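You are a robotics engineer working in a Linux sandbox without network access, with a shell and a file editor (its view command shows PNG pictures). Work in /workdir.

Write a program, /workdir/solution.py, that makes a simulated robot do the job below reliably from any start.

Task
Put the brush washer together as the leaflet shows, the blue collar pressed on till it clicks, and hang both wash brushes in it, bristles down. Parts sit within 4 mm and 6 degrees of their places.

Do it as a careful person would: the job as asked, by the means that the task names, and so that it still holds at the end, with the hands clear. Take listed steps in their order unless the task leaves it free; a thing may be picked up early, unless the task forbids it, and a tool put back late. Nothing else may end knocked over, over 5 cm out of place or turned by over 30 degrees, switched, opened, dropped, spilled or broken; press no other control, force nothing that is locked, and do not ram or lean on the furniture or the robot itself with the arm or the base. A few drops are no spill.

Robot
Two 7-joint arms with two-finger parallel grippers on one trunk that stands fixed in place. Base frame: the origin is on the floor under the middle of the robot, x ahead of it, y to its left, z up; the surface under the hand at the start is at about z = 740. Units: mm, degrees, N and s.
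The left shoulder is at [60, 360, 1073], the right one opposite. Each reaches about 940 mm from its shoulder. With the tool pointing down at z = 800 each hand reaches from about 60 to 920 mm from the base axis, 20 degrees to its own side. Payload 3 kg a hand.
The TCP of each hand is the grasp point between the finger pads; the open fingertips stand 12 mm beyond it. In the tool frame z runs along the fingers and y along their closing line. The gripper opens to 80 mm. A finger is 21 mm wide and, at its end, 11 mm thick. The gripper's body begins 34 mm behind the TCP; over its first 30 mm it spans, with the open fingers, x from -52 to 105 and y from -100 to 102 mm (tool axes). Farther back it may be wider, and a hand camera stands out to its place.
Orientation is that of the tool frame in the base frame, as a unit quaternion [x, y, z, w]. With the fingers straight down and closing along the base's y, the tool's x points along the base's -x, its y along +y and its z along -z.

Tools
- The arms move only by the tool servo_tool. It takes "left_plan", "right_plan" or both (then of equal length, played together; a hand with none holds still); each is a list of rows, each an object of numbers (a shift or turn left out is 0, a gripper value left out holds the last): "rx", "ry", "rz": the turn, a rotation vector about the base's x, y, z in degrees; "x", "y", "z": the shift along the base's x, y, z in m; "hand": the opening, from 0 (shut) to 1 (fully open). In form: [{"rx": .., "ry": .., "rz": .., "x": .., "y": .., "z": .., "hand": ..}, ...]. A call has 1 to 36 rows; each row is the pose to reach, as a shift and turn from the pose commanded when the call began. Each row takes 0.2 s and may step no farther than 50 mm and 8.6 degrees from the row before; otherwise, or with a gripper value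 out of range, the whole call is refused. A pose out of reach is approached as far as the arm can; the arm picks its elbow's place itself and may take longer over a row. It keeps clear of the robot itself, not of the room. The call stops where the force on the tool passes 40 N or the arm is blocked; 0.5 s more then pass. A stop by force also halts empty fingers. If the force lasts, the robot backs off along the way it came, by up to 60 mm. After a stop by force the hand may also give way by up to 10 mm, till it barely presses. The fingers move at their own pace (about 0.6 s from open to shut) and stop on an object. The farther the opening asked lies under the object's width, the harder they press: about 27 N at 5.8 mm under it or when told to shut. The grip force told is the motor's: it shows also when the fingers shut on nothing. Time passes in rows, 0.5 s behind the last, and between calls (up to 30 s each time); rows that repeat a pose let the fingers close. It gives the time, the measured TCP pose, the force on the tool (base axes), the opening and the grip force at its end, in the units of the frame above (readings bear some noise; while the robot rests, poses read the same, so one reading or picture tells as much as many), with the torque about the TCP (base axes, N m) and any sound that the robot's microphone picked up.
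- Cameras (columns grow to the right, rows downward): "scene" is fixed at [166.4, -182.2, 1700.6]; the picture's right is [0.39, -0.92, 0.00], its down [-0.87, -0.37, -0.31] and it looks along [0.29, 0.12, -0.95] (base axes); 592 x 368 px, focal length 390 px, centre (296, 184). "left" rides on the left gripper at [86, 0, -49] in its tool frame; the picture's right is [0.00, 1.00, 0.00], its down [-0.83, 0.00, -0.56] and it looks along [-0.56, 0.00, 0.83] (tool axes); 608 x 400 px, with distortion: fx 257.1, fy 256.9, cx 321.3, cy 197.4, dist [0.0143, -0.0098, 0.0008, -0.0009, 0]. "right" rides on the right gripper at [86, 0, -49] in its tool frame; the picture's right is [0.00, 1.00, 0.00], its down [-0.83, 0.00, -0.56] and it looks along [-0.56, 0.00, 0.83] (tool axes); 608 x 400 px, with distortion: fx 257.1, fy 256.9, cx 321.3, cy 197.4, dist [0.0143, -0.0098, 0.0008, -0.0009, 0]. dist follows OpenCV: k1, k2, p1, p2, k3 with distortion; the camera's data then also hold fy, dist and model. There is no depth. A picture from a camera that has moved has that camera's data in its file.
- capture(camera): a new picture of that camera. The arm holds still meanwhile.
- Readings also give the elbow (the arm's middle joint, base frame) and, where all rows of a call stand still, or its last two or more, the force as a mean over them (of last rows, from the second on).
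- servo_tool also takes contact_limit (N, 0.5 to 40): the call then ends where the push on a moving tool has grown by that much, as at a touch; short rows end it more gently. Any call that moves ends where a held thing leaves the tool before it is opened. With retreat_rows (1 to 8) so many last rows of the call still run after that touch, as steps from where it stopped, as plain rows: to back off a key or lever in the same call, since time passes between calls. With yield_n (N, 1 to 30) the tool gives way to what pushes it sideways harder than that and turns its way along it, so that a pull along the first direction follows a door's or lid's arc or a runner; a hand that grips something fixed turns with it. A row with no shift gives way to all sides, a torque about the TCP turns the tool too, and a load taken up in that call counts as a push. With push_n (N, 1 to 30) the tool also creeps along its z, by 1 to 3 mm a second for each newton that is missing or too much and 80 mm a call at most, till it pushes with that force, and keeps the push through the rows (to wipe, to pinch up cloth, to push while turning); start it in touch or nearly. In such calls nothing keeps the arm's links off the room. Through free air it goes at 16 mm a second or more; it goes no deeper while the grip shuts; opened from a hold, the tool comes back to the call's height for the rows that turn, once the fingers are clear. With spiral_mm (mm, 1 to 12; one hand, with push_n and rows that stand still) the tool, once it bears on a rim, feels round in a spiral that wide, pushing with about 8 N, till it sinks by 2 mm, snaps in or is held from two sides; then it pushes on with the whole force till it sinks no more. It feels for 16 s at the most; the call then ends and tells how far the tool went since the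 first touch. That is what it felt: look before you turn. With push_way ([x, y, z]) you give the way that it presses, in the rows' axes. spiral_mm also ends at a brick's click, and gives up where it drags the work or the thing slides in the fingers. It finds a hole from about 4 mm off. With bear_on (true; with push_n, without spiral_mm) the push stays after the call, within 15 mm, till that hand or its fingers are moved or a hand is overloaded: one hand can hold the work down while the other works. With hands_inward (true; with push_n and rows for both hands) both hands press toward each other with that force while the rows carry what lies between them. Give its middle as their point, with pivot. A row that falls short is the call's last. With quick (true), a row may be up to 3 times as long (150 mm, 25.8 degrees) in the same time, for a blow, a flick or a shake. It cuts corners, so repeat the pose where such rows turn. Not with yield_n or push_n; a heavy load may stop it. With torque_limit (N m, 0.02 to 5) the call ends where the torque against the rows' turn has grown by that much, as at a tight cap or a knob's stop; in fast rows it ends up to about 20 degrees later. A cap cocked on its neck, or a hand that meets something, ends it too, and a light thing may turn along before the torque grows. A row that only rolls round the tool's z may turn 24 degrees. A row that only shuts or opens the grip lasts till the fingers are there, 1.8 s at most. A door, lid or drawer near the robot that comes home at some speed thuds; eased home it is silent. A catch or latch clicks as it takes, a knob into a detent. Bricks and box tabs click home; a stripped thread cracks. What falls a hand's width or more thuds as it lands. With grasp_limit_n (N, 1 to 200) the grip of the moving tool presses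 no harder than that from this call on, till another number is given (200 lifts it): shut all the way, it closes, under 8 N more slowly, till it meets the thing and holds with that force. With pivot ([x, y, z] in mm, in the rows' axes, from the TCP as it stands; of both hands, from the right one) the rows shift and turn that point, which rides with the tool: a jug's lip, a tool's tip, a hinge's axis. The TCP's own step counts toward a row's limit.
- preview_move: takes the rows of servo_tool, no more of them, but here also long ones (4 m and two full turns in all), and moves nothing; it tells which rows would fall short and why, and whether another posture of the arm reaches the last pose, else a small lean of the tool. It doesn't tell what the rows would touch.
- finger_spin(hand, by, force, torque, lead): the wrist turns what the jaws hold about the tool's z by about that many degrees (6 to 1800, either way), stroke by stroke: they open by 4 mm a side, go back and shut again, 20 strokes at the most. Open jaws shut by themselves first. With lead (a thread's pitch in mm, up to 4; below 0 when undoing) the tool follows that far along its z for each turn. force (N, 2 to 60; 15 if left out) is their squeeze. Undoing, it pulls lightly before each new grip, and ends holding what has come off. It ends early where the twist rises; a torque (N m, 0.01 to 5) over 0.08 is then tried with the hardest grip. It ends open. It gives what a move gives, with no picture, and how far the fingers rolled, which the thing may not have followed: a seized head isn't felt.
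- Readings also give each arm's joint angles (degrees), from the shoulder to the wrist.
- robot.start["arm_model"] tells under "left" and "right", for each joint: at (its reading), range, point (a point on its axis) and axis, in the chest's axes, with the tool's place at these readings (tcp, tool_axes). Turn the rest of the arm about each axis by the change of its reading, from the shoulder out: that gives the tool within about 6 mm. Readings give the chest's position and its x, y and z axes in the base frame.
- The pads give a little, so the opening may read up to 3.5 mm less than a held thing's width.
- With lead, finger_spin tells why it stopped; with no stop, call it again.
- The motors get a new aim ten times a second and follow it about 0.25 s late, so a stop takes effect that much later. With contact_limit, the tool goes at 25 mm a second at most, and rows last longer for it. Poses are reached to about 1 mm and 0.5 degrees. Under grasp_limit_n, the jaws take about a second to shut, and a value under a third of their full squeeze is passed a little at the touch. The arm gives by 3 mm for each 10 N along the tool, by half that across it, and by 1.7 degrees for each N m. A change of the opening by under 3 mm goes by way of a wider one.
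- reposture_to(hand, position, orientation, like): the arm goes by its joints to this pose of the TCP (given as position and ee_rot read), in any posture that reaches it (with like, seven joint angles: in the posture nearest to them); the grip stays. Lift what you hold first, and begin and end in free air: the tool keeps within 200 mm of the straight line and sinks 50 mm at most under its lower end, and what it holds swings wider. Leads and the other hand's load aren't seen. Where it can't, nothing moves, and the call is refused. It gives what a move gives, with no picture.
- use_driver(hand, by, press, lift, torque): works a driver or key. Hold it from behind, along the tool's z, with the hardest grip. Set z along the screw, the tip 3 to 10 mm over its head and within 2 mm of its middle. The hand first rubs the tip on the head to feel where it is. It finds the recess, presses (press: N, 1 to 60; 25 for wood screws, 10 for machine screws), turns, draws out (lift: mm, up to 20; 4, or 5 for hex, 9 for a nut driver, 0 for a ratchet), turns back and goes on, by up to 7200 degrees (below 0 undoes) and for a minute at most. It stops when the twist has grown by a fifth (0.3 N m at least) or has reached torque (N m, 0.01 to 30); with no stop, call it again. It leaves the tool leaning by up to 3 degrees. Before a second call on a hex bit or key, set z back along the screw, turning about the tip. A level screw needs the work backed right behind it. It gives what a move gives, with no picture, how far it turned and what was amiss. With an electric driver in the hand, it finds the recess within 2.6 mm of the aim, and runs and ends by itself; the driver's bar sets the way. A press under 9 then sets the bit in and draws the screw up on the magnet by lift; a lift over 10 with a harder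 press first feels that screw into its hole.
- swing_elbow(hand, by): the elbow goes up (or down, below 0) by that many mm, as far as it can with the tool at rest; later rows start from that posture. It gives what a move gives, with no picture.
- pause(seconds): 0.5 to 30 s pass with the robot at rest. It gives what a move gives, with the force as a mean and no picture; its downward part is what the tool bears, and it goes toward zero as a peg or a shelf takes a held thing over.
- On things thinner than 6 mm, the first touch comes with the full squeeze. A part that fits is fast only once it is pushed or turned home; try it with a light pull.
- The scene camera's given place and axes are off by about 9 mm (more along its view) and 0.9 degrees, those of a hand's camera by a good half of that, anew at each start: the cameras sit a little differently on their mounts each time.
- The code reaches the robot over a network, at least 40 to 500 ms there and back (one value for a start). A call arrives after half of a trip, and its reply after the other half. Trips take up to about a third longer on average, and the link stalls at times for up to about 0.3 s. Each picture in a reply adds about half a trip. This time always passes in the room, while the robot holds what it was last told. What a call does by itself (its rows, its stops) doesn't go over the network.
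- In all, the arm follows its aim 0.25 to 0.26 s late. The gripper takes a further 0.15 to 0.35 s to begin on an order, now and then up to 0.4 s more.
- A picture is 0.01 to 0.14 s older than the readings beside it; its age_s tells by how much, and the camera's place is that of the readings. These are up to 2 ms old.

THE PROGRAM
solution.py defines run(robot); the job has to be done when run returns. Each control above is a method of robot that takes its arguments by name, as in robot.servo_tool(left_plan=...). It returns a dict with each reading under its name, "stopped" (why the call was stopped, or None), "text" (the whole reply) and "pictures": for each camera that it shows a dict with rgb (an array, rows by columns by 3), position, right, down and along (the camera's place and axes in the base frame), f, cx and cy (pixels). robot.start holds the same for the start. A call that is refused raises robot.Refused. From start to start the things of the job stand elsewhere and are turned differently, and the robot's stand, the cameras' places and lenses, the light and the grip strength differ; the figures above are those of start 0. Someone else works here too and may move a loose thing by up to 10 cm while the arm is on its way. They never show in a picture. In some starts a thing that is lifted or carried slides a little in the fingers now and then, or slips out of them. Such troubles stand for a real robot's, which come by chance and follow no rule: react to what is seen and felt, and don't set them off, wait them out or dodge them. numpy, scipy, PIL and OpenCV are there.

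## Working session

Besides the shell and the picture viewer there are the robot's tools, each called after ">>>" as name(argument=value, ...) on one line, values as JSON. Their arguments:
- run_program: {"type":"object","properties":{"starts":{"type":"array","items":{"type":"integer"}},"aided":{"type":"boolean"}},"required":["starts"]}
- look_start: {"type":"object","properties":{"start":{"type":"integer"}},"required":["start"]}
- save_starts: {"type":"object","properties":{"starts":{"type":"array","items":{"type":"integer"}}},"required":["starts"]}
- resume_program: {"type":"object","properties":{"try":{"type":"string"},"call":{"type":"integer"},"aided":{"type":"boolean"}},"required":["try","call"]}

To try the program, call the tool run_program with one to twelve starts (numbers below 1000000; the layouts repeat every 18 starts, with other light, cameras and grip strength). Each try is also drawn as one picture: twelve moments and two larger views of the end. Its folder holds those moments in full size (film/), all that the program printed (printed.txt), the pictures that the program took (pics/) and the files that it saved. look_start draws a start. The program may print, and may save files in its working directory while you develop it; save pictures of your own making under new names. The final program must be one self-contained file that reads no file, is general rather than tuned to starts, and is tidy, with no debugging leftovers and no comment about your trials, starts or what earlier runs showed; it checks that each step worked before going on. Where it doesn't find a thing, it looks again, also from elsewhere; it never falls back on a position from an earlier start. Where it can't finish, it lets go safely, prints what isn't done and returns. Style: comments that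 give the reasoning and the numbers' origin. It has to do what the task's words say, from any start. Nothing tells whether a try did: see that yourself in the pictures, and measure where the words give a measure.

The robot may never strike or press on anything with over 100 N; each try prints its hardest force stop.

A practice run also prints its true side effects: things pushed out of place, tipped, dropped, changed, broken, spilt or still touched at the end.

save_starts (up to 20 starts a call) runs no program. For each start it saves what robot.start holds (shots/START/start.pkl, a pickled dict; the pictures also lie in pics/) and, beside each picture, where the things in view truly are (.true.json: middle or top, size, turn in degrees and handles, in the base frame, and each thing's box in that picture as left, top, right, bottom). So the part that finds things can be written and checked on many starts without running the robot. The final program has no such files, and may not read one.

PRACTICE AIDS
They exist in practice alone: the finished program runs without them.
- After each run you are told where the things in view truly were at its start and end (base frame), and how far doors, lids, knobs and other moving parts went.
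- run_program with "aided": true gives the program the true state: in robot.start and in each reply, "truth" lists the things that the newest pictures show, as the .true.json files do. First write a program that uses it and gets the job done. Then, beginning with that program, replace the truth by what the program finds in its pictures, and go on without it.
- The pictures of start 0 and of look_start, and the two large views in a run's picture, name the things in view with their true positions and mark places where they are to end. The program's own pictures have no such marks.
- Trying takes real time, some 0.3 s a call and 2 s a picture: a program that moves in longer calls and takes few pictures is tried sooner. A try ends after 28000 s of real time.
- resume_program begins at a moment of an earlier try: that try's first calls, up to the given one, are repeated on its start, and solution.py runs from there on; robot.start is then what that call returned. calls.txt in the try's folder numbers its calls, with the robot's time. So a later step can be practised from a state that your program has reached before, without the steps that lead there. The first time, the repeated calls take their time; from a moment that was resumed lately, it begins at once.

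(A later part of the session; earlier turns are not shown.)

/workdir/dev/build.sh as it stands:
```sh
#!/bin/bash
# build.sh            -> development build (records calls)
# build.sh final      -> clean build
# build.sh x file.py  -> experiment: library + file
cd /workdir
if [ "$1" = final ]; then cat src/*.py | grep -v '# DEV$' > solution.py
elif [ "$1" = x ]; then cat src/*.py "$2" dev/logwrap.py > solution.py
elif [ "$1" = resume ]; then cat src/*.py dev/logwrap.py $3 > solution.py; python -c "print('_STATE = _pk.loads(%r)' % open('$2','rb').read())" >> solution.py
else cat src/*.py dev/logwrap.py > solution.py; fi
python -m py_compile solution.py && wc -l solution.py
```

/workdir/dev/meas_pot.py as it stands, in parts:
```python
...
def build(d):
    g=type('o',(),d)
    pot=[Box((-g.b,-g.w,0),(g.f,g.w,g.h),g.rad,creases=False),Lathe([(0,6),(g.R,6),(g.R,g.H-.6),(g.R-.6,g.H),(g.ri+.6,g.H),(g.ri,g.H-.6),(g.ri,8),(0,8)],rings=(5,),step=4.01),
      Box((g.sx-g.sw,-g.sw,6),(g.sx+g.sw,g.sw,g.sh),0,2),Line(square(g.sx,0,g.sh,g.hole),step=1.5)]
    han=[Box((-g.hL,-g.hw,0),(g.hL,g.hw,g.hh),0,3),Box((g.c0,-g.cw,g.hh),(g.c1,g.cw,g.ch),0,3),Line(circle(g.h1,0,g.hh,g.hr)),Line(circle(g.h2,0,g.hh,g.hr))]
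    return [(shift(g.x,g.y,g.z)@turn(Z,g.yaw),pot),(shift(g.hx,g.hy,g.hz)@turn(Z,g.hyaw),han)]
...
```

```bash
cd /workdir; cat src/c_fit.py src/d_find.py
```

```text
# ------------------------------------------------- fitting shapes to pictures

def nudged(T, step):
    """T shifted by step[:3] and turned by step[3:] about its own axes."""
    R = Rotation.from_matrix(T[:3, :3]) * Rotation.from_rotvec(step[3:], degrees=True)      # sheds rounding errors
    return pose(R.as_matrix(), apply(T, step[:3]))


def offset(A, B):
    """The step that nudges A onto B."""
    D = inv(A) @ B
    return np.r_[D[:3, 3], rotvec(D)]


class Unknown:
    """A pose to be fitted, with what is known of it beforehand: a guess and its spread."""

    def __init__(self, T, spread, axes=None):
        self.T = T
        self.expect(spread, axes)

    def expect(self, spread, axes=None):
        """Takes the present pose as the guess. The spread is along and round its own axes, or those given."""
        A = np.eye(4) if axes is None else inv(axes) @ self.T
        R, p = A[:3, :3], A[:3, 3]
        carry = np.block([[R, np.radians(np.cross(p, R.T).T)], [0 * R, R]]) / np.array(spread, float)[:, None]
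        self.guess, self.weight = self.T, carry.T @ carry


class Thing(Unknown):
    """A part, the board or the leaflet, posed in the base frame."""

    def __init__(self, name, T, spread=(20, 20, 20, 15, 15, 15), axes=None):
        self.name, self.solids = name, SHAPES[name]
        super().__init__(T, spread, axes)

    def expect(self, spread, axes=None):
        super().expect(spread, axes)
        if self.name == 'post':     # its faces mirror their surroundings, so pictures mislead about its roll
            self.weight[5, 5] += 1 / 0.2 ** 2

    @property
    def middle(self):
        return apply(self.T, MIDDLE[self.name])

    def edges(self, eye):
        """Points and tangents, in its own frame, of the edges that face the eye."""
        eye = apply(inv(self.T), eye)
        local, tangent, facing = (np.concatenate(a) for a in zip(*(solid.edges(eye) for solid in self.solids)))
        return local[facing], tangent[facing]


def hidden(P, eye, things):
    """Which points lie behind one of the things."""
    far, rays = np.linalg.norm(P - eye, axis=1), unit(P - eye)
    behind = np.zeros(len(P), bool)
    for thing in things:
        back = inv(thing.T)
        source, own = apply(back, eye), rays @ back[:3, :3].T
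        near = np.flatnonzero(BOUNDS[thing.name].first_hit(source, own) < far)
        for solid in thing.solids if len(near) else ():
            behind[near] |= solid.first_hit(source, own[near]) < far[near] - 2.5
    return behind


class View:
    """A hand camera's picture. Its true place is the stated one, corrected by the fitted error of the
    camera's mount and by this picture's own share of noise in the arm's readings."""

    def __init__(self, picture, hand, mount, tools, gaps):
        self.hand, self.mount, self.tools, self.gaps = hand, mount, tools, gaps
        self.stated = frame(picture['along'], picture['right'], picture['position'])
        self.noise = Unknown(np.eye(4), (0.4, 0.4, 0.4, 0.1, 0.1, 0.1))
        self.f = np.array([picture['f'], picture.get('fy', picture['f'])], float)
        self.centre = np.array([picture['cx'], picture['cy']], float)
        self.lens = np.array(picture.get('dist', np.zeros(5)), float)
        self.rgb = np.asarray(picture['rgb'], np.uint8)
        self.smooth = cv2.GaussianBlur(self.rgb.astype(np.float32), (0, 0), 0.7)
        self.size = np.array(self.rgb.shape[1::-1])
        self.open = np.ones(self.rgb.shape[:2], np.uint8)
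        self.mask_hands()

    @property
    def T(self):
        return self.stated @ self.mount.T @ self.noise.T

    def project(self, P):
        """The pixels of points, and the points in the camera's frame."""
        C = apply(inv(self.T), P)
        x, y = (C[:, :2] / np.maximum(C[:, 2:], 1e-3)).T
        k1, k2, p1, p2, k3 = self.lens
        r2 = np.minimum(x * x + y * y, 2.5)     # the lens formula folds back far outside the picture
        gain = 1 + r2 * (k1 + r2 * (k2 + r2 * k3))
        x, y = x * gain + 2 * p1 * x * y + p2 * (r2 + 2 * x * x), y * gain + p1 * (r2 + 2 * y * y) + 2 * p2 * x * y
        return np.column_stack([x, y]) * self.f + self.centre, C

    def mask_hands(self):
        """Marks where the hands hide the scene."""
        for hand, tool in self.tools.items():
            balls = hand_balls(self.gaps[hand])
            if hand == self.hand:
                balls = balls[balls[:, 0] < 30]
            pixels, C = self.project(apply(tool, balls[:, :3]))
            for (u, v), point, radius in zip(pixels, C, balls[:, 3]):
                if point[2] > radius + 15 and max(abs(u), abs(v)) < 2000:
                    reach = (radius + 1.5) * self.f[0] * norm(point) / point[2] ** 2 + 1
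                    cv2.circle(self.open, (round(u), round(v)), round(reach), 0, -1)

    def shows(self, pixels, C, margin=5):
        inside = (C[:, 2] > 25) & (pixels > margin).all(1) & (pixels < self.size - margin).all(1)
        u, v = np.clip(pixels, 0, self.size - 1).astype(int).T
        return inside & (self.open[v, u] > 0)

    def outline(self, thing, others):
        """The thing's edges in sight: points in its own frame, their pixels and the normals there."""
        T, eye = thing.T, self.T[:3, 3]
        local, tangent = thing.edges(eye)
        pixels, C = self.project(apply(T, local))
        keep = np.flatnonzero(self.shows(pixels, C))
        keep = keep[~hidden(apply(T, local[keep]), eye, [thing] + [o for o in others if o.name != thing.name])]
        along = unit(self.project(apply(T, local[keep] + 0.1 * tangent[keep]))[0] - pixels[keep])
        return local[keep], pixels[keep], along[:, ::-1] * (-1, 1)

    def sample(self, pixels, image=None):
        pixels = pixels.astype(np.float32)
        return cv2.remap(self.smooth if image is None else image, pixels[..., 0], pixels[..., 1], cv2.INTER_CUBIC,
                         borderMode=cv2.BORDER_REPLICATE)

    def find_edges(self, pixels, normals, reach):
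        """For each pixel the best edge within reach across it: how far off it lies, and how sure it is (0 to 1)."""
        s = np.arange(-np.ceil(reach) - 1, np.ceil(reach) + 1.1, 0.5)
        line = pixels[:, None] + s[:, None] * normals[:, None]
        aside = normals[:, None, ::-1] * (-1, 1)
        left, right = self.sample(line - aside), self.sample(line + aside)
        profile = (left + right + 2 * self.sample(line)) / 4
        slope = np.linalg.norm(profile[:, 2:] - profile[:, :-2], axis=2)
        crossing = np.linalg.norm(left - right, axis=2)[:, 2:-2] / 2       # an edge that runs another way
        s, before, at, after = s[2:-2], slope[:, :-2], slope[:, 1:-1], slope[:, 2:]
        peak = (at >= before) & (at > after) & (crossing < 0.6 * at + 1)
        best = (peak * np.sqrt(at) * np.exp(-0.5 * (s / reach) ** 2)).argmax(1)
        before, at, after, peak = (a[np.arange(len(best)), best] for a in (before, at, after, peak))
        # Grain and the wood's figure give slopes of up to about 4 grey levels a pixel.
        return (s[best] + 0.25 * (before - after) / np.minimum(before - 2 * at + after, -1e-3) * peak,
                peak * np.clip((at - 3) / 10, 0, 1))


def fit(things, views, others=(), reaches=(6, 4, 3, 2, 1.5), cameras=1):
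    """Moves the things' poses till their edges lie on the pictures' edges; `others` only hide things.
    The search narrows through `reaches`, in pixels. With `cameras` 1 each picture's noise is fitted too,
    with 2 also the cameras' mounts."""
    unknowns = list(things) + [view.noise for view in views] * (cameras > 0)
    unknowns += list(dict.fromkeys(view.mount for view in views)) * (cameras > 1)
    column = {unknown: slice(6 * i, 6 * i + 6) for i, unknown in enumerate(unknowns)}
    for reach in reaches:
        blocks, gaps, sure = [], [], []
        for view in views:
            for thing in things:
                local, pixels, normals = view.outline(thing, list(things) + list(others))
                if len(local) == 0:
                    continue
                gap, strength = view.find_edges(pixels, normals, reach)
                T = inv(view.T) @ thing.T
                C = apply(T, local)
                # How each gap changes as its point moves in the camera's frame.
                pull = np.column_stack([normals, -(normals * C[:, :2]).sum(1) / C[:, 2]]) * view.f[0] / C[:, 2:]
                J = np.zeros((len(local), 6 * len(unknowns)))
                own = pull @ T[:3, :3]
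                J[:, column[thing]] = np.hstack([own, np.radians(np.cross(local, own))])
                for camera in (view.noise, view.mount)[:cameras]:
                    J[:, column[camera]] = -np.hstack([pull, np.radians(np.cross(C, pull))])
                blocks.append(J), gaps.append(gap), sure.append(strength)
        if not blocks:
            return
        J, gaps, sure = np.vstack(blocks), np.concatenate(gaps), np.concatenate(sure)
        prior = block_diag(*(unknown.weight for unknown in unknowns))
        drift = np.concatenate([offset(unknown.guess, unknown.T) for unknown in unknowns])
        step = np.zeros(len(drift))
        for width in reach * np.array([1, 0.6, 0.4, 0.3]):
            # Neighbouring points share their errors, so each counts as if good to 1 pixel only.
            weight = sure / (1 + ((gaps - J @ step) / width) ** 2) ** 2
            information = (J.T * weight) @ J + prior
            step = np.linalg.solve(information, (J.T * weight) @ gaps - prior @ drift)
        for unknown in unknowns:
            unknown.T = nudged(unknown.T, step[column[unknown]])
    covariance = np.linalg.inv(information)
    for unknown in unknowns:
        unknown.doubt = covariance[column[unknown], column[unknown]]


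def agreement(thing, views, others=()):
    """The thing's edge points in sight, in its own frame, and how well the pictures bear out each (0 to 1)."""
    points, agree = [np.empty((0, 3))], [[]]
    for view in views:
        local, pixels, normals = view.outline(thing, others)
        if len(pixels):
            gap, strength = view.find_edges(pixels, normals, 2)
            points.append(local), agree.append(np.minimum(1, 2 * strength) * np.exp(-0.5 * (gap / 0.8) ** 2))
    return np.vstack(points), np.concatenate(agree)


def support(thing, views, others=()):
    """The share of the thing's edges in sight that the pictures bear out; a mere handful counts for less."""
    agree = agreement(thing, views, others)[1]
    return float(agree.sum() / (len(agree) + 8))


# ------------------------------------------------------------ finding a thing

# Hue and least saturation of the painted parts. The wood is duller than the yellow brush in any light.
PAINT = {'collar': (215, 0.45), 'hanger': (3, 0.4), 'yellow': (49, 0.58), 'green': (135, 0.35)}

# How each thing may lie, likeliest first: its turn about its x and y axes, and the bearings worth trying.
ROUND, ANY, FINE = [0], np.arange(0, 360, 10), np.arange(0, 360, 5)
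LIES = {
    'board': [(0, 0, np.arange(-15, 15.1, 1.5))],
    'leaflet': [(0, 0, np.arange(-24, 24.1, 1.5))],
    'pot': [(0, 0, np.arange(0, 360, 6))],
    'sieve': [(0, 0, ROUND), (0, 16, ANY[::3]), (0, 36, ANY[::2])] + [(0, tip, FINE) for tip in (115, 105, 124)],
    'collar': [(0, 0, ROUND), (0, 12, ANY[::3]), (180, 0, ROUND), (0, 28, ANY[::3]), (180, 20, ANY[::3])],
    'post': [(0, 90, np.arange(0, 180, 3)), (0, 83, np.arange(0, 360, 3))],
    'hanger': [(0, 0, ANY), (0, 10, ANY), (0, -10, ANY), (20, 0, ANY), (-20, 0, ANY), (90, 0, ANY), (-90, 0, ANY),
               (180, 9, ANY)],
    'yellow': [(0, 90, np.arange(0, 360, 3))],
    'green': [(0, 90, np.arange(0, 360, 3))],
}


def paint(view, name):
    """How much each pixel has the part's colour, from 0 to 1."""
    hue, saturation, value = cv2.split(cv2.cvtColor(view.smooth / 255, cv2.COLOR_RGB2HSV))
    off = np.abs((hue - PAINT[name][0] + 180) % 360 - 180)
    wide = 12 if name in ('yellow', 'hanger') else 30       # the brown ferrules lie between these two
    return (np.clip((wide - off) / 5 + 1, 0, 1) * np.clip((saturation - PAINT[name][1]) / 0.12 + 0.5, 0, 1)
            * np.clip(value / 0.05 - 1, 0, 1))


def painted_points(name):
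    """Points well inside the painted bulk of a part."""
    if name == 'collar':
        return np.array(circle(0, 0, 9, 39, 16))
    if name == 'hanger':
        return np.array([(x, y, 6) for x in (-85, -64, -58, -30, -20, -10, 0) for y in (-5, 5)] + [(0, 0, 19)] * 2, float)
    return np.outer(np.arange(66, 175, 8), Z)


def colouring(thing, views, others):
    """How much of the part's colour the pictures show where it should be."""
    if thing.name not in PAINT:
        return 1.0
    P, seen = apply(thing.T, painted_points(thing.name)), []
    for view in views:
        pixels, C = view.project(P)
        keep = view.shows(pixels, C) & ~hidden(P, view.T[:3, 3], [o for o in others if o.name != thing.name])
        if keep.any():
            seen += list(view.sample(pixels[keep][None], paint(view, thing.name))[0])
    return float(np.sum(seen) / (len(seen) + 1))


def belief(thing, views, others):
    """How well edges and colour bear out a pose. True poses score about 0.6 or more, false ones under 0.4."""
    local, agree = agreement(thing, views, others)
    shown = [(agree[mark].sum() + 1) / (mark.sum() + 2) / 0.4 for mark in marks(thing.name, local)]
    return float(agree.sum() / (len(agree) + 8) * min(1.0, colouring(thing, views, others) / 0.5, *shown))


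def marks(name, local):
    """Groups of a grey part's edge points that each have to show, as other rims resemble the rest: the post's
    ends; the sieve's disc, and its stem."""
    z = local[:, 2]
    return {'post': [np.abs(z - POST_LENGTH / 2) > POST_LENGTH / 2 - 1], 'sieve': [z < 13, z > 13]}.get(name, [])


class Chart:
    """The pictures laid out as maps of level planes. What truly lies in a plane falls on the same spot of its
    map from every camera. A map has 8 layers for edges of 8 directions, and one for the part's colour."""

    CELL = 2.5

    def __init__(self, name, views, known, area):
        self.views, self.maps = views, {}
        # The maps reach beyond the area as far as the thing may stick out of it.
        self.border = int(np.linalg.norm(SKIN[name] - MIDDLE[name], axis=1).max() / self.CELL) + 4
        self.corner = np.array(area[0], float)
        self.size = tuple(((area[1] - self.corner) / self.CELL).astype(int))
        self.colours = [paint(view, name) if name in PAINT else np.ones(view.open.shape, np.float32) for view in views]
        self.free = [view.open.copy() for view in views]
        for view, free in zip(views, self.free):
            for thing in known:
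                pixels, C = view.project(apply(thing.T, SKIN[thing.name]))
                if thing.name not in (name, 'board') and (C[:, 2] > 25).sum() > 2:
                    cv2.fillConvexPoly(free, cv2.convexHull(pixels[C[:, 2] > 25].round().astype(np.int32)), 0)
                elif (thing.name, name) == ('board', 'post'):       # its rim would outshine the grey post
                    rim = np.vstack([Line(BOARD_RIM - depth * Z, step=2).points for depth in (0, 5, BOARD_THICK)])
                    pixels, C = view.project(apply(thing.T, rim))
                    for u, v in pixels[view.shows(pixels, C, 0)]:
                        cv2.circle(free, (round(u), round(v)), 2, 0, -1)

    def level(self, z):
        z = 3 * round(z / 3)
        if z not in self.maps:
            size = tuple(n + 2 * self.border for n in self.size)
            grid = (np.indices(size).reshape(2, -1).T - self.border) * self.CELL + self.corner
            P = np.column_stack([grid, np.full(len(grid), z)])
            total, weights = np.zeros((9, *size), np.float32), np.full(size, 0.05, np.float32)
            for view, free, colour in zip(self.views, self.free, self.colours):
                pixels, C = view.project(P)
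                # A view counts by its pixels to the mm, which fall off with distance and slant.
                sharp = view.f[0] * abs(view.T[2, 3] - z) / (C * C).sum(1) * (C[:, 2] > 0.55 * np.linalg.norm(C, axis=1))
                u, v = pixels.T.reshape(2, *size).astype(np.float32)
                weight = cv2.erode(cv2.remap(free, u, v, cv2.INTER_NEAREST), None) * np.minimum(
                    sharp, 0.6).reshape(size).astype(np.float32)
                image = cv2.remap(view.smooth, u, v, cv2.INTER_LINEAR)
                dx, dy = cv2.Sobel(image, -1, 0, 1) / 4, cv2.Sobel(image, -1, 1, 0) / 4
                # Doubled angles, as an edge and its reverse are the same edge.
                cos2, sin2 = (dx * dx - dy * dy).sum(2), 2 * (dx * dy).sum(2)
                power = np.hypot(cos2, sin2) + 1e-6
                strength = 1 - np.exp(-np.sqrt(power) / 30)
                for k in range(8):
                    match = np.maximum(0, -(cos2 * math.cos(k * np.pi / 4) + sin2 * math.sin(k * np.pi / 4)) / power)
                    total[k] += weight * strength * match ** 2
                total[8] += weight * cv2.remap(colour, u, v, cv2.INTER_LINEAR)
                weights += weight
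            total /= weights
            # Hatching of all directions at once, as in print or clutter, is no sign of any one edge.
            total[:8] -= 0.5 * total[:8].mean(0)
            self.maps[z] = total
        return self.maps[z]

    def mean(self, points, layers):
        """The mean of the maps under these points, for each place that their origin could have."""
        total = np.zeros(self.size, np.float32)
        for point, layer in zip(points, layers):
            i, j = np.round(point[:2] / self.CELL).astype(int) + self.border
            total += self.level(point[2])[layer, i:i + self.size[0], j:j + self.size[1]]
        return total / len(points)

    def scan(self, name, lie, floors, count):
        """The likeliest poses of a thing that lies in this way on one of the floors."""
        found = []
        for floor in floors:
            T = turn(Y, lie[1]) @ turn(X, lie[0])
            middle = apply(T, MIDDLE[name])
            low = 0 if name in ('board', 'leaflet') else apply(T, SKIN[name])[:, 2].min()
            thing = Thing(name, shift(-middle[0], -middle[1], floor - low) @ T)
            local, tangent = thing.edges(4000 * Z)
            P, along = apply(thing.T, local), tangent @ T[:3, :3].T
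            keep = np.flatnonzero(~hidden(P, 4000 * Z, [thing]) & (np.abs(along[:, 2]) < 0.9) & (P[:, 2] < floor + 100))
            groups = [keep[np.linspace(0, len(keep) - 1, min(len(keep), 70)).astype(int)]]
            groups += [keep[mark] for mark in marks(name, local[keep])[:1]]
            for yaw in lie[2]:
                spin, score = turn(Z, yaw), 1.0
                layers = np.round((np.degrees(np.arctan2(along[:, 1], along[:, 0])) + yaw) / 22.5).astype(int) % 8
                for group in groups:
                    score = score * np.maximum(0, self.mean(apply(spin, P[group]), layers[group]))
                if name in PAINT:
                    inside = apply(spin @ thing.T, painted_points(name))
                    score *= self.mean(inside, [8] * len(inside))
                for _ in range(3):
                    i, j = np.unravel_index(score.argmax(), self.size)
                    place = np.array([i, j]) * self.CELL + self.corner
                    found.append((score[i, j], place, yaw, shift(*place, 0) @ spin @ thing.T))
                    score[max(i - 8, 0):i + 9, max(j - 8, 0):j + 9] = 0
        best = []
        for score, place, yaw, T in sorted(found, key=lambda row: -row[0]):
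            if score > 0.003 and all(norm(place - p) > 15 or abs((yaw - a + 180) % 360 - 180) > 35 for p, a, _ in best):
                best.append((place, yaw, T))
                if len(best) == count:
                    break
        return [T for _, _, T in best]


def lying(name, T):
    """A thing that rests about so: it may be elsewhere on the bench, but hardly higher, and only small things tip."""
    rise, tip = (2, 0.05) if name in ('board', 'leaflet', 'pot') else (5, 8)
    if name != 'hanger' and abs(T[2, 2]) < 0.9:     # the post lies on a face; round parts are given the same roll
        T = frame(T[:3, 2], Z, T[:3, 3])
    return Thing(name, T, (12, 12, rise, tip, tip, 10), shift(apply(T, MIDDLE[name])))


def refine(thing, views, others, reaches=(6, 4, 3, 2, 1.5, 1.5)):
    """Fits one thing with the cameras held fast, and tells how well it is borne out."""
    fit([thing], views, others, reaches, cameras=0)
    return belief(thing, views, others)


def polish(thing, views, others, trials, enough):
    """Fits a thing, and unless it is then well borne out, fits it again from each trial pose and keeps the best."""
    score = refine(thing, views, others)
    for trial in trials:
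        if score > enough:
            break
        before, thing.T = thing.T, trial
        borne = refine(thing, views, others, (8, 6, 4, 3, 2, 1.5))
        thing.T, score = (thing.T, borne) if borne > score + 0.01 else (before, score)
    return score


def jostled(thing, axes, steps):
    """The thing's pose shifted and turned by each of the steps, either way, in the frame `axes`."""
    return [nudged(axes, sign * np.array(step, float)) @ inv(axes) @ thing.T for step in steps for sign in (1, -1)]


def find(name, views, known, area, floors, count=3, possible=lambda thing: True):
    """The best possible pose for a thing in an area (its least and greatest x and y), and how well it is borne out."""
    chart, best, score = Chart(name, views[-6:], known, area), None, 0.0
    if name in PAINT:       # only where its colour is strongest is worth a close search
        colour = cv2.GaussianBlur(chart.level(floors[0] + 12)[8], (0, 0), 8)
        spots = (np.argwhere(colour >= 0.7 * colour.max()) - chart.border) * chart.CELL + chart.corner
        if colour.max() < 0.02:
            return None, 0.0
        chart = Chart(name, views[-6:], known, (spots.min(0) - 35, spots.max(0) + 35))
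    for lie in LIES[name]:
        things = [lying(name, T) for T in chart.scan(name, lie, floors, count)]
        for borne, thing in sorted(((refine(thing, views, known), thing) for thing in things), key=lambda r: -r[0])[:3]:
            if name in ORDER and score < 0.6:
                thing = lying(name, thing.T)
                steps = [(*(5 * thing.T[:3, 2]), 0, 0, 0), (0, 0, 8, 0, 0, 0), (0, 0, 0, 7, 0, 0), (0, 0, 0, 0, 7, 0)]
                trials = [lying(name, T).T for T in jostled(thing, shift(thing.middle), steps)]
                borne = polish(thing, views, known, trials, 0.72)
            if borne > score and possible(thing):
                best, score = thing, borne
        if score >= 0.6:
            break
    return best, score


def calibrate(pot, board, views):
    """Fits the cameras' mounts, with pot and board as the target. Returns how well the worst view bears the pot out."""
    for view in views:
        # The stated place may be too far off for the fit to catch, so the pot is first sought in each view alone.
        seen, _ = find('pot', [view], [], (pot.middle[:2] - 45, pot.middle[:2] + 45), [board.T[2, 3]], count=2)
        if seen is not None and angle(seen.T[:3, 0], pot.T[:3, 0]) < 10:
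            view.noise.T = inv(view.stated @ view.mount.T) @ pot.T @ inv(seen.T) @ view.T
    fit([pot], views, reaches=(3, 3, 2), cameras=2)
    fit([board], views, [pot], reaches=(16, 10, 6, 4), cameras=0)
    fit([pot, board], views, reaches=(4, 3, 2, 1.5, 1.5), cameras=2)
    return min(support(pot, [view]) for view in views if len(view.outline(pot, [])[0]) > 60)
```

View /workdir/runs/025_start62/film.png

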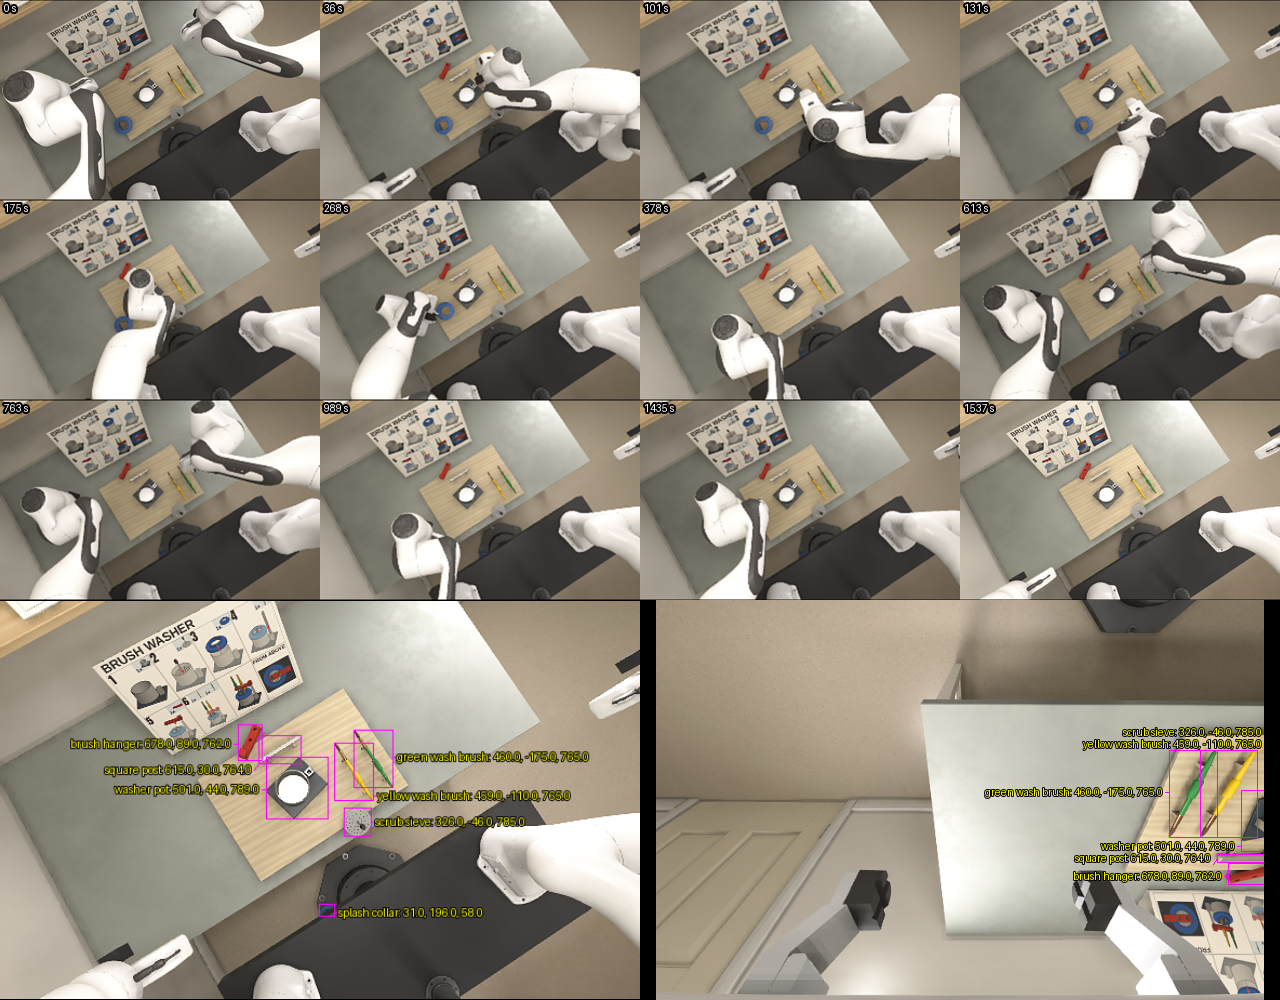

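```bash
cd /workdir; ls runs/025_start62 | head -30; head -c 6000 runs/025_start62/printed.txt; echo; sed -n 85,130p runs/025_start62/calls.txt | cut -c1-200; cat dev/logwrap.py; cat dev/x_drop.py
```

```text
calls.txt
film.png
log.txt
printed.txt
solution.py
state_147.pkl
state_182.pkl
state_216.pkl
state_251.pkl
state_285.pkl
state_320.pkl
state_354.pkl
state_88.pkl
collar: the collar is not to be found
collar: the collar is not to be found
collar: the collar is not to be found
collar: the collar is not to be found
collar: the collar is not to be found
collar: the collar is not to be found
collar: the collar is not to be found
collar: the collar is not to be found
Not done: collar, post, hanger, yellow, green, last look.
calls 303 pictures 128 real 2644 cpu 754

85 223.8 s servo_tool
86 223.8 s capture
87 227.6 s servo_tool
88 227.7 s capture
89 231.2 s servo_tool
90 231.2 s capture
91 235.9 s servo_tool
92 237.8 s reposture_to
93 237.9 s capture
94 241.3 s servo_tool
95 241.3 s capture
96 268.1 s servo_tool
97 268.2 s capture
98 271.3 s servo_tool
99 271.3 s capture
100 272.8 s servo_tool
101 274.6 s servo_tool
102 277.9 s servo_tool
103 284.8 s servo_tool
104 287.2 s servo_tool
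105 290.2 s servo_tool
106 292.0 s servo_tool
107 295.0 s servo_tool
108 301.0 s servo_tool
109 301.1 s capture
110 305.9 s servo_tool
111 305.9 s capture
112 309.5 s servo_tool
113 309.6 s capture
114 342.0 s servo_tool
115 342.1 s capture
116 346.9 s servo_tool
117 346.9 s capture
118 350.5 s servo_tool
119 350.6 s capture
120 377.8 s servo_tool
121 377.9 s capture
122 382.6 s servo_tool
123 384.4 s reposture_to
124 384.4 s capture
125 388.3 s servo_tool
126 388.4 s capture
127 417.9 s servo_tool
128 422.1 s servo_tool
129 422.2 s capture
130 427.0 s servo_tool


# ---- development only: record all calls for replay
import pickle as _pk, time as _tm, traceback as _tb
np.set_printoptions(suppress=True, linewidth=170, precision=2)
_run = run
import builtins as _b
_LOG = open('log.txt', 'w')
def print(*a, **k):
    _b.print(*a, **k, file=_LOG, flush=True)
    if not str(a[0]).startswith((' ', '--', '!!', 'calib')): _b.print(*a, **k)
class _Rec:
    def __init__(s, r):
        s._r = r; s.start = dict(_STATE['start'], **r.start) if _STATE else r.start; s.Refused = r.Refused; s.log = [('start', {}, s._slim(s.start))]
    def _slim(s, d):
        d = dict(d)
        if d.get('pictures'):
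            d['pictures'] = {k: dict(p, rgb=cv2.imencode('.png', np.asarray(p['rgb'], np.uint8))[1]) for k, p in d['pictures'].items()}
        return d
    def __getattr__(s, n):
        def f(**kw):
            try: d = getattr(s._r, n)(**kw)
            except s.Refused as e:
                s.log.append((n, kw, {'refused': str(e)})); print('   [refused]', n, str(e)[:200]); raise
            s.log.append((n, kw, s._slim(d))); return d
        return f
def run(robot):
    r = _Rec(robot); globals()['_R'] = r; t = _tm.time()
    try: _run(r)
    finally:
        _pk.dump(r.log, open('calls.pkl', 'wb')); print('calls', len(r.log), 'pictures', sum(l[0] == 'capture' for l in r.log), 'real %.0f cpu %.0f' % (_tm.time() - t, _tm.process_time()))
_STATE = None
def _checkpoint(job):
    n = len(_R.log) - 1 + (_STATE or {}).get('n', 0)
    print('-- call', n, 'clock', job.arms[0].reply.get('clock'), 'cpu %.0f' % _tm.process_time(), job.fitted)
    _pk.dump(dict(n=n, things={k: t.T for k, t in job.things.items()}, mounts=[a.mount.T for a in job.arms], fitted=list(job.fitted), doubted=set(job.doubted), loads=[(a.load, a.hold, a.width) for a in job.arms],
                  start={k: v for k, v in _R.start.items() if k != 'pictures'}), open('state_%d.pkl' % n, 'wb'))
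def _setback(job):
    print('!! setback at call', len(_R.log) - 1, [(a.hand, a.load, a.gap, a.T[:3, 3]) for a in job.arms], job.doubted)
    globals()['_N'] = globals().get('_N', 0) + 1
    if _N > _MAXN: job.TRIES = 0
_MAXN = 10
def _restore(job):
    if _STATE:
        job.things.update({k: lying(k, T) for k, T in _STATE['things'].items()}); job.fitted += _STATE['fitted']; job.surveyed = True; job.room.latched = 'collar' in job.fitted; job.doubted.update(_STATE.get('doubted', ()))
        for a, T, l in zip(job.arms, _STATE['mounts'], _STATE['loads']): a.mount.T = T; a.load, a.hold, a.width = l
def _extra(arm):
    return {k: (v[:150] if isinstance(v, str) else v) for k, v in arm.reply.items() if k not in ('text', 'pictures', 'clock', 'truth', 'stopped', 'stops so far') and not k.startswith(('left_', 'right_', 'chest')) and 'allow' not in k}


# ---- development only: let go of each part once early on its way, to rehearse the recovery
_rng = np.random.default_rng()
_LEFT = {n: _rng.uniform(40, 230) for n in ORDER}
_play = Arm.play
def _dropping(self, poses, opening=None, **options):
    globals()['_MAXN'] = 22
    poses, name, last = list(poses), self.load, self.T
    if name in _LEFT:
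        for i, T in enumerate(poses):
            _LEFT[name] -= apart(last, T)[0]; last = T
            if _LEFT[name] < 0:
                del _LEFT[name]
                if i and _play(self, poses[:i], opening, **options): return True
                print('      letting go of', name, 'at', T[:3, 3])
                _play(self, (poses[i:i + 3] + [poses[-1]] * 3)[:3], min(80, self.width + 8))
                _play(self, [self.T] * 5, 0)
                return
    return _play(self, poses, opening, **options)
Arm.play = _dropping
```

```bash
cd /workdir; head -30 runs/025_start62/log.txt | cut -c1-260; echo ------; grep -n "" runs/023_start62/log.txt | sed -n 10,50p | cut -c1-220; ls runs/023_start62 | head -30; df -h /workdir | tail -1; du -sh runs
```

```text
-- call 88 clock 227.7 cpu 1 ['sieve']
      follow left [-15. -20.  49. 147.  20.  48.  69.] [ 25. -13.   9. 148.   2.  45.  83.] (1.9903604542518405, 0.40894472873701) False
   spot collar 0.80 (array([483.71, 198.95, 763.62]), array([ 0.01,  0.01, -1.  ]))
   seated collar [-142.18   21.03  -68.28] tilt 179.2
   plan collar left cost 10.6 grip at [  0.   -46.15  -9.6 ] along [-0.6  0.   0.8] x [0.8 0.  0.6]
   there collar 0.69 moved 2.2 [-0.05  1.44 -0.77 -0.81 -0.39  0.01]
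   there collar 0.78 moved 1.4 [ 0.64 -0.4  -0.7   0.46 -0.37  0.01]
   gap 1.9 miss [-0.65 -0.11  0.97 -0.21 -0.1   0.3 ] [-0.04  0.07  0.09]
      heard thud
   spot collar 0.02 (array([221.92, 199.27, 758.05]), array([-0.02, -0.16, -0.99]))
   spot collar 0.02 (array([339.33, -45.36, 768.24]), array([ 0.4 , -0.41,  0.82]))
      follow left [ -7. -30.  41. 158.  25.  49.  63.] [ 23. -24.   9. 159.   4.  45.  78.] (2.659817343287103, 0.06045770004821393) False
   spot collar 0.02 (array([240.93, 234.03, 754.85]), array([-0.12, -0.19, -0.98]))
   spot collar 0.02 (array([ 253.88, -106.78,  745.67]), array([-0.23,  0.06, -0.97]))
   spot collar 0.00 None
   spot collar 0.00 None
collar: the collar is not to be found
!! setback at call 59 [('left', None, 79.8, array([ 319.5,  442.4, 1090.1])), ('right', None, 79.8, array([ 611.9, -203.8,  989.9]))] {'collar'}
-- call 147 clock 475.6 cpu 148 ['sieve']
   spot collar 0.02 (array([339.63, -47.98, 762.38]), array([0.38, 0.11, 0.92]))
   spot collar 0.02 (array([241.25, 239.26, 749.38]), array([-0.1 , -0.09,  0.99]))
      follow right [-10. -26.  47. 153.  25.  48.  67.] [ 26. -18.   9. 154.   3.  44.  83.] (4.232186142997066, 0.5554383444142956) False
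   spot collar 0.02 (array([ 284.22, -116.85,  744.16]), array([-0.17,  0.03, -0.98]))
   spot collar 0.00 None
   spot collar 0.00 None
collar: the collar is not to be found
!! setback at call 94 [('left', None, 79.8, array([ 320.4,  438.7, 1089.3])), ('right', None, 79.8, array([ 611.8, -203.2,  990.6]))] {'collar'}
-- call 182 clock 628.4 cpu 237 ['sieve']
   spot collar 0.02 (array([269.82, -71.49, 757.53]), array([ 0.02, -0.09, -1.  ]))
   spot collar 0.02 (array([263.56, 273.88, 783.38]), array([ 0.25,  0.39, -0.89]))
------
10:-- call 23 clock 31.3 cpu 36 []
11:   plan sieve right cost 2.5 grip at [ 0.  0. 77.] along [ 0.  0. -1.] x [-0. -1.  0.]
12:   there sieve 0.90 moved 0.7 [ 0.19  0.62  0.04  0.19 -0.1   0.04]
13:   there sieve 0.86 moved 0.4 [ 0.28 -0.08  0.25  0.05 -0.06  0.02]
14:   gap 11.7 miss [-0.28  0.57 -0.48 -0.05  0.11  0.32] [-0.02  0.08  0.21]
15:      letting go of sieve at [337.94 -20.61 894.33]
16:      lost: None 0.3 [367.4  -5.7 916.6] {}
17:sieve: the sieve has slipped out of the fingers
18:!! setback at call 33 [('left', None, 79.8, array([ 318.8,  440. , 1089.7])), ('right', None, 0.3, array([367.4,  -5.7, 916.6]))] {'sieve'}
19:-- call 34 clock 31.3 cpu 43 []
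20:   spot sieve 0.91 (array([341.53,  -0.2 , 760.42]), array([-0.25, -0.1 ,  0.96]))
21:   seated sieve [  14.61 -165.8   -14.64] tilt 15.6
22:   plan sieve left cost 1.9 grip at [ 0.  0. 77.] along [ 0.  0. -1.] x [0. 1. 0.]
23:   there sieve 0.90 moved 0.8 [ 0.66 -0.46  0.04  0.09 -0.07  0.01]
24:   there sieve 0.83 moved 0.1 [-0.01 -0.11  0.03 -0.07 -0.06 -0.02]
25:   gap 11.9 miss [-0.01  0.13  0.6   0.39  0.02 -0.04] [-0.15  0.13  0.01]
26:   watcher cost 3.5 [ 196.69 -196.69  112.38] jaw [0.97 0.25 0.01] [  27.    32.3   -9.8   92.3   35.9   76.7 -132.7]
27:   held sieve score 0.70 pot 0.77 slid [ 0.52  0.86  0.61 -0.03 -0.13 -0.  ] off [  1.39  -0.74 105.42  -0.37  -0.5   -0.  ] [0.79 0.61 0.73 0.75]
28:-- call 52 clock 142.2 cpu 53 []
29:   held sieve score 0.72 pot 0.81 slid [-0.66 -0.22 -0.66  0.05  0.05  0.01] off [-0.86  0.39 70.76 -0.24  0.2   0.  ] [0.81 0.64 0.78 0.77]
30:   held sieve score 0.73 pot 0.78 slid [ 0.12  0.09  0.12 -0.04  0.04 -0.01] off [ 0.36  0.22 68.44  0.22  0.18 -0.  ] [0.83 0.66 0.72 0.75]
31:   hover h 67.1 off [ 0.32 -0.33  0.   -0.16 -0.26 -0.  ] F [ 0.17 -0.02 -0.73] tq [-0.03 -0.03 -0.04] gap 11.9 {}
32:   lowered h 1.0 off [ 0.3  -1.62  0.    0.22  0.18 -0.  ] F [-0.9  0.3  0.9] tq [-0.03  0.02  0.  ] gap 11.9 {'stopped in row 6 (left hand)': "the force on the tool changed by as much as was asked; the commanded pose
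33:   in place sieve 0.62
34:   seated sieve [0.82 0.25 0.97] tilt 0.6
35:-- call 64 clock 163.9 cpu 54 ['sieve']
36:   plan collar left cost 2.9 grip at [ 0.  0. 25.] along [ 0.  0. -1.] x [-0.5   0.87  0.  ]
37:   there collar 0.84 moved 0.9 [ 0.59 -0.3   0.51  0.18 -0.04  0.  ]
38:   there collar 0.80 moved 0.2 [-0.06  0.02  0.04 -0.1  -0.09 -0.01]
39:   gap 56.7 miss [-1.04 -0.85 -0.06  0.03 -0.01 -0.19] [-0.05  0.02  0.26]
40:      letting go of collar at [492.09 105.97 911.41]
41:      lost: None 0.0 [498.   71.9 932. ] {}
42:collar: the collar has slipped out of the fingers
43:!! setback at call 75 [('left', None, 0.0, array([498. ,  71.9, 932. ])), ('right', None, 80.1, array([ 291.1, -560.8, 1089.5]))] {'collar'}
44:-- call 76 clock 198.0 cpu 62 ['sieve']
45:   in place collar 0.00
46:   on washer collar 0.00 [  7.14  -1.25 -11.55   1.43  11.6    0.06]
47:   spot collar 0.76 (array([482.34, 199.95, 764.43]), array([ 0.02, -0.  , -1.  ]))
48:   seated collar [-143.48   19.96  -67.47] tilt 179.0
49:collar: no grip on the collar leads to its place
50:!! setback at call 88 [('left', None, 80.0, array([ 500. ,   71.3, 1005.3])), ('right', None, 80.1, array([ 291.1, -560.8, 1089.5]))] {'collar'}
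calls.pkl
calls.txt
film.png
log.txt
printed.txt
solution.py
state_0.pkl
state_101.pkl
state_108.pkl
state_114.pkl
state_121.pkl
state_23.pkl
state_34.pkl
state_52.pkl
state_64.pkl
state_76.pkl
state_88.pkl
state_95.pkl
/dev/vda        252G  2.9G   79G   4% /
1.4G	runs
```

```bash
cd /workdir; rm -rf dev/src_bak6; cp -r src dev/src_bak6; dev/build.sh; cat dev/brief.sh
```

```text
1947 solution.py
#!/bin/bash
# setbacks and oddities of runs
for r in "$@"; do echo "== $r"; grep -E "^(survey|sieve|collar|post|hanger|yellow|green|last look):|lost:|short|leant|refused|spiral h|Not done|put together|Error|^calls|on washer|heard (pop|thud|crack)" $r/log.txt | cut -c1-170; 
awk '/^   held/{s=$0; sub(/.*slid \[/,"",s); sub(/\].*/,"",s); split(s,a," "); if (a[1]^2+a[3]^2>9 || a[5]^2>9) print "   SLID",$2,$4,s}' $r/log.txt; done
```

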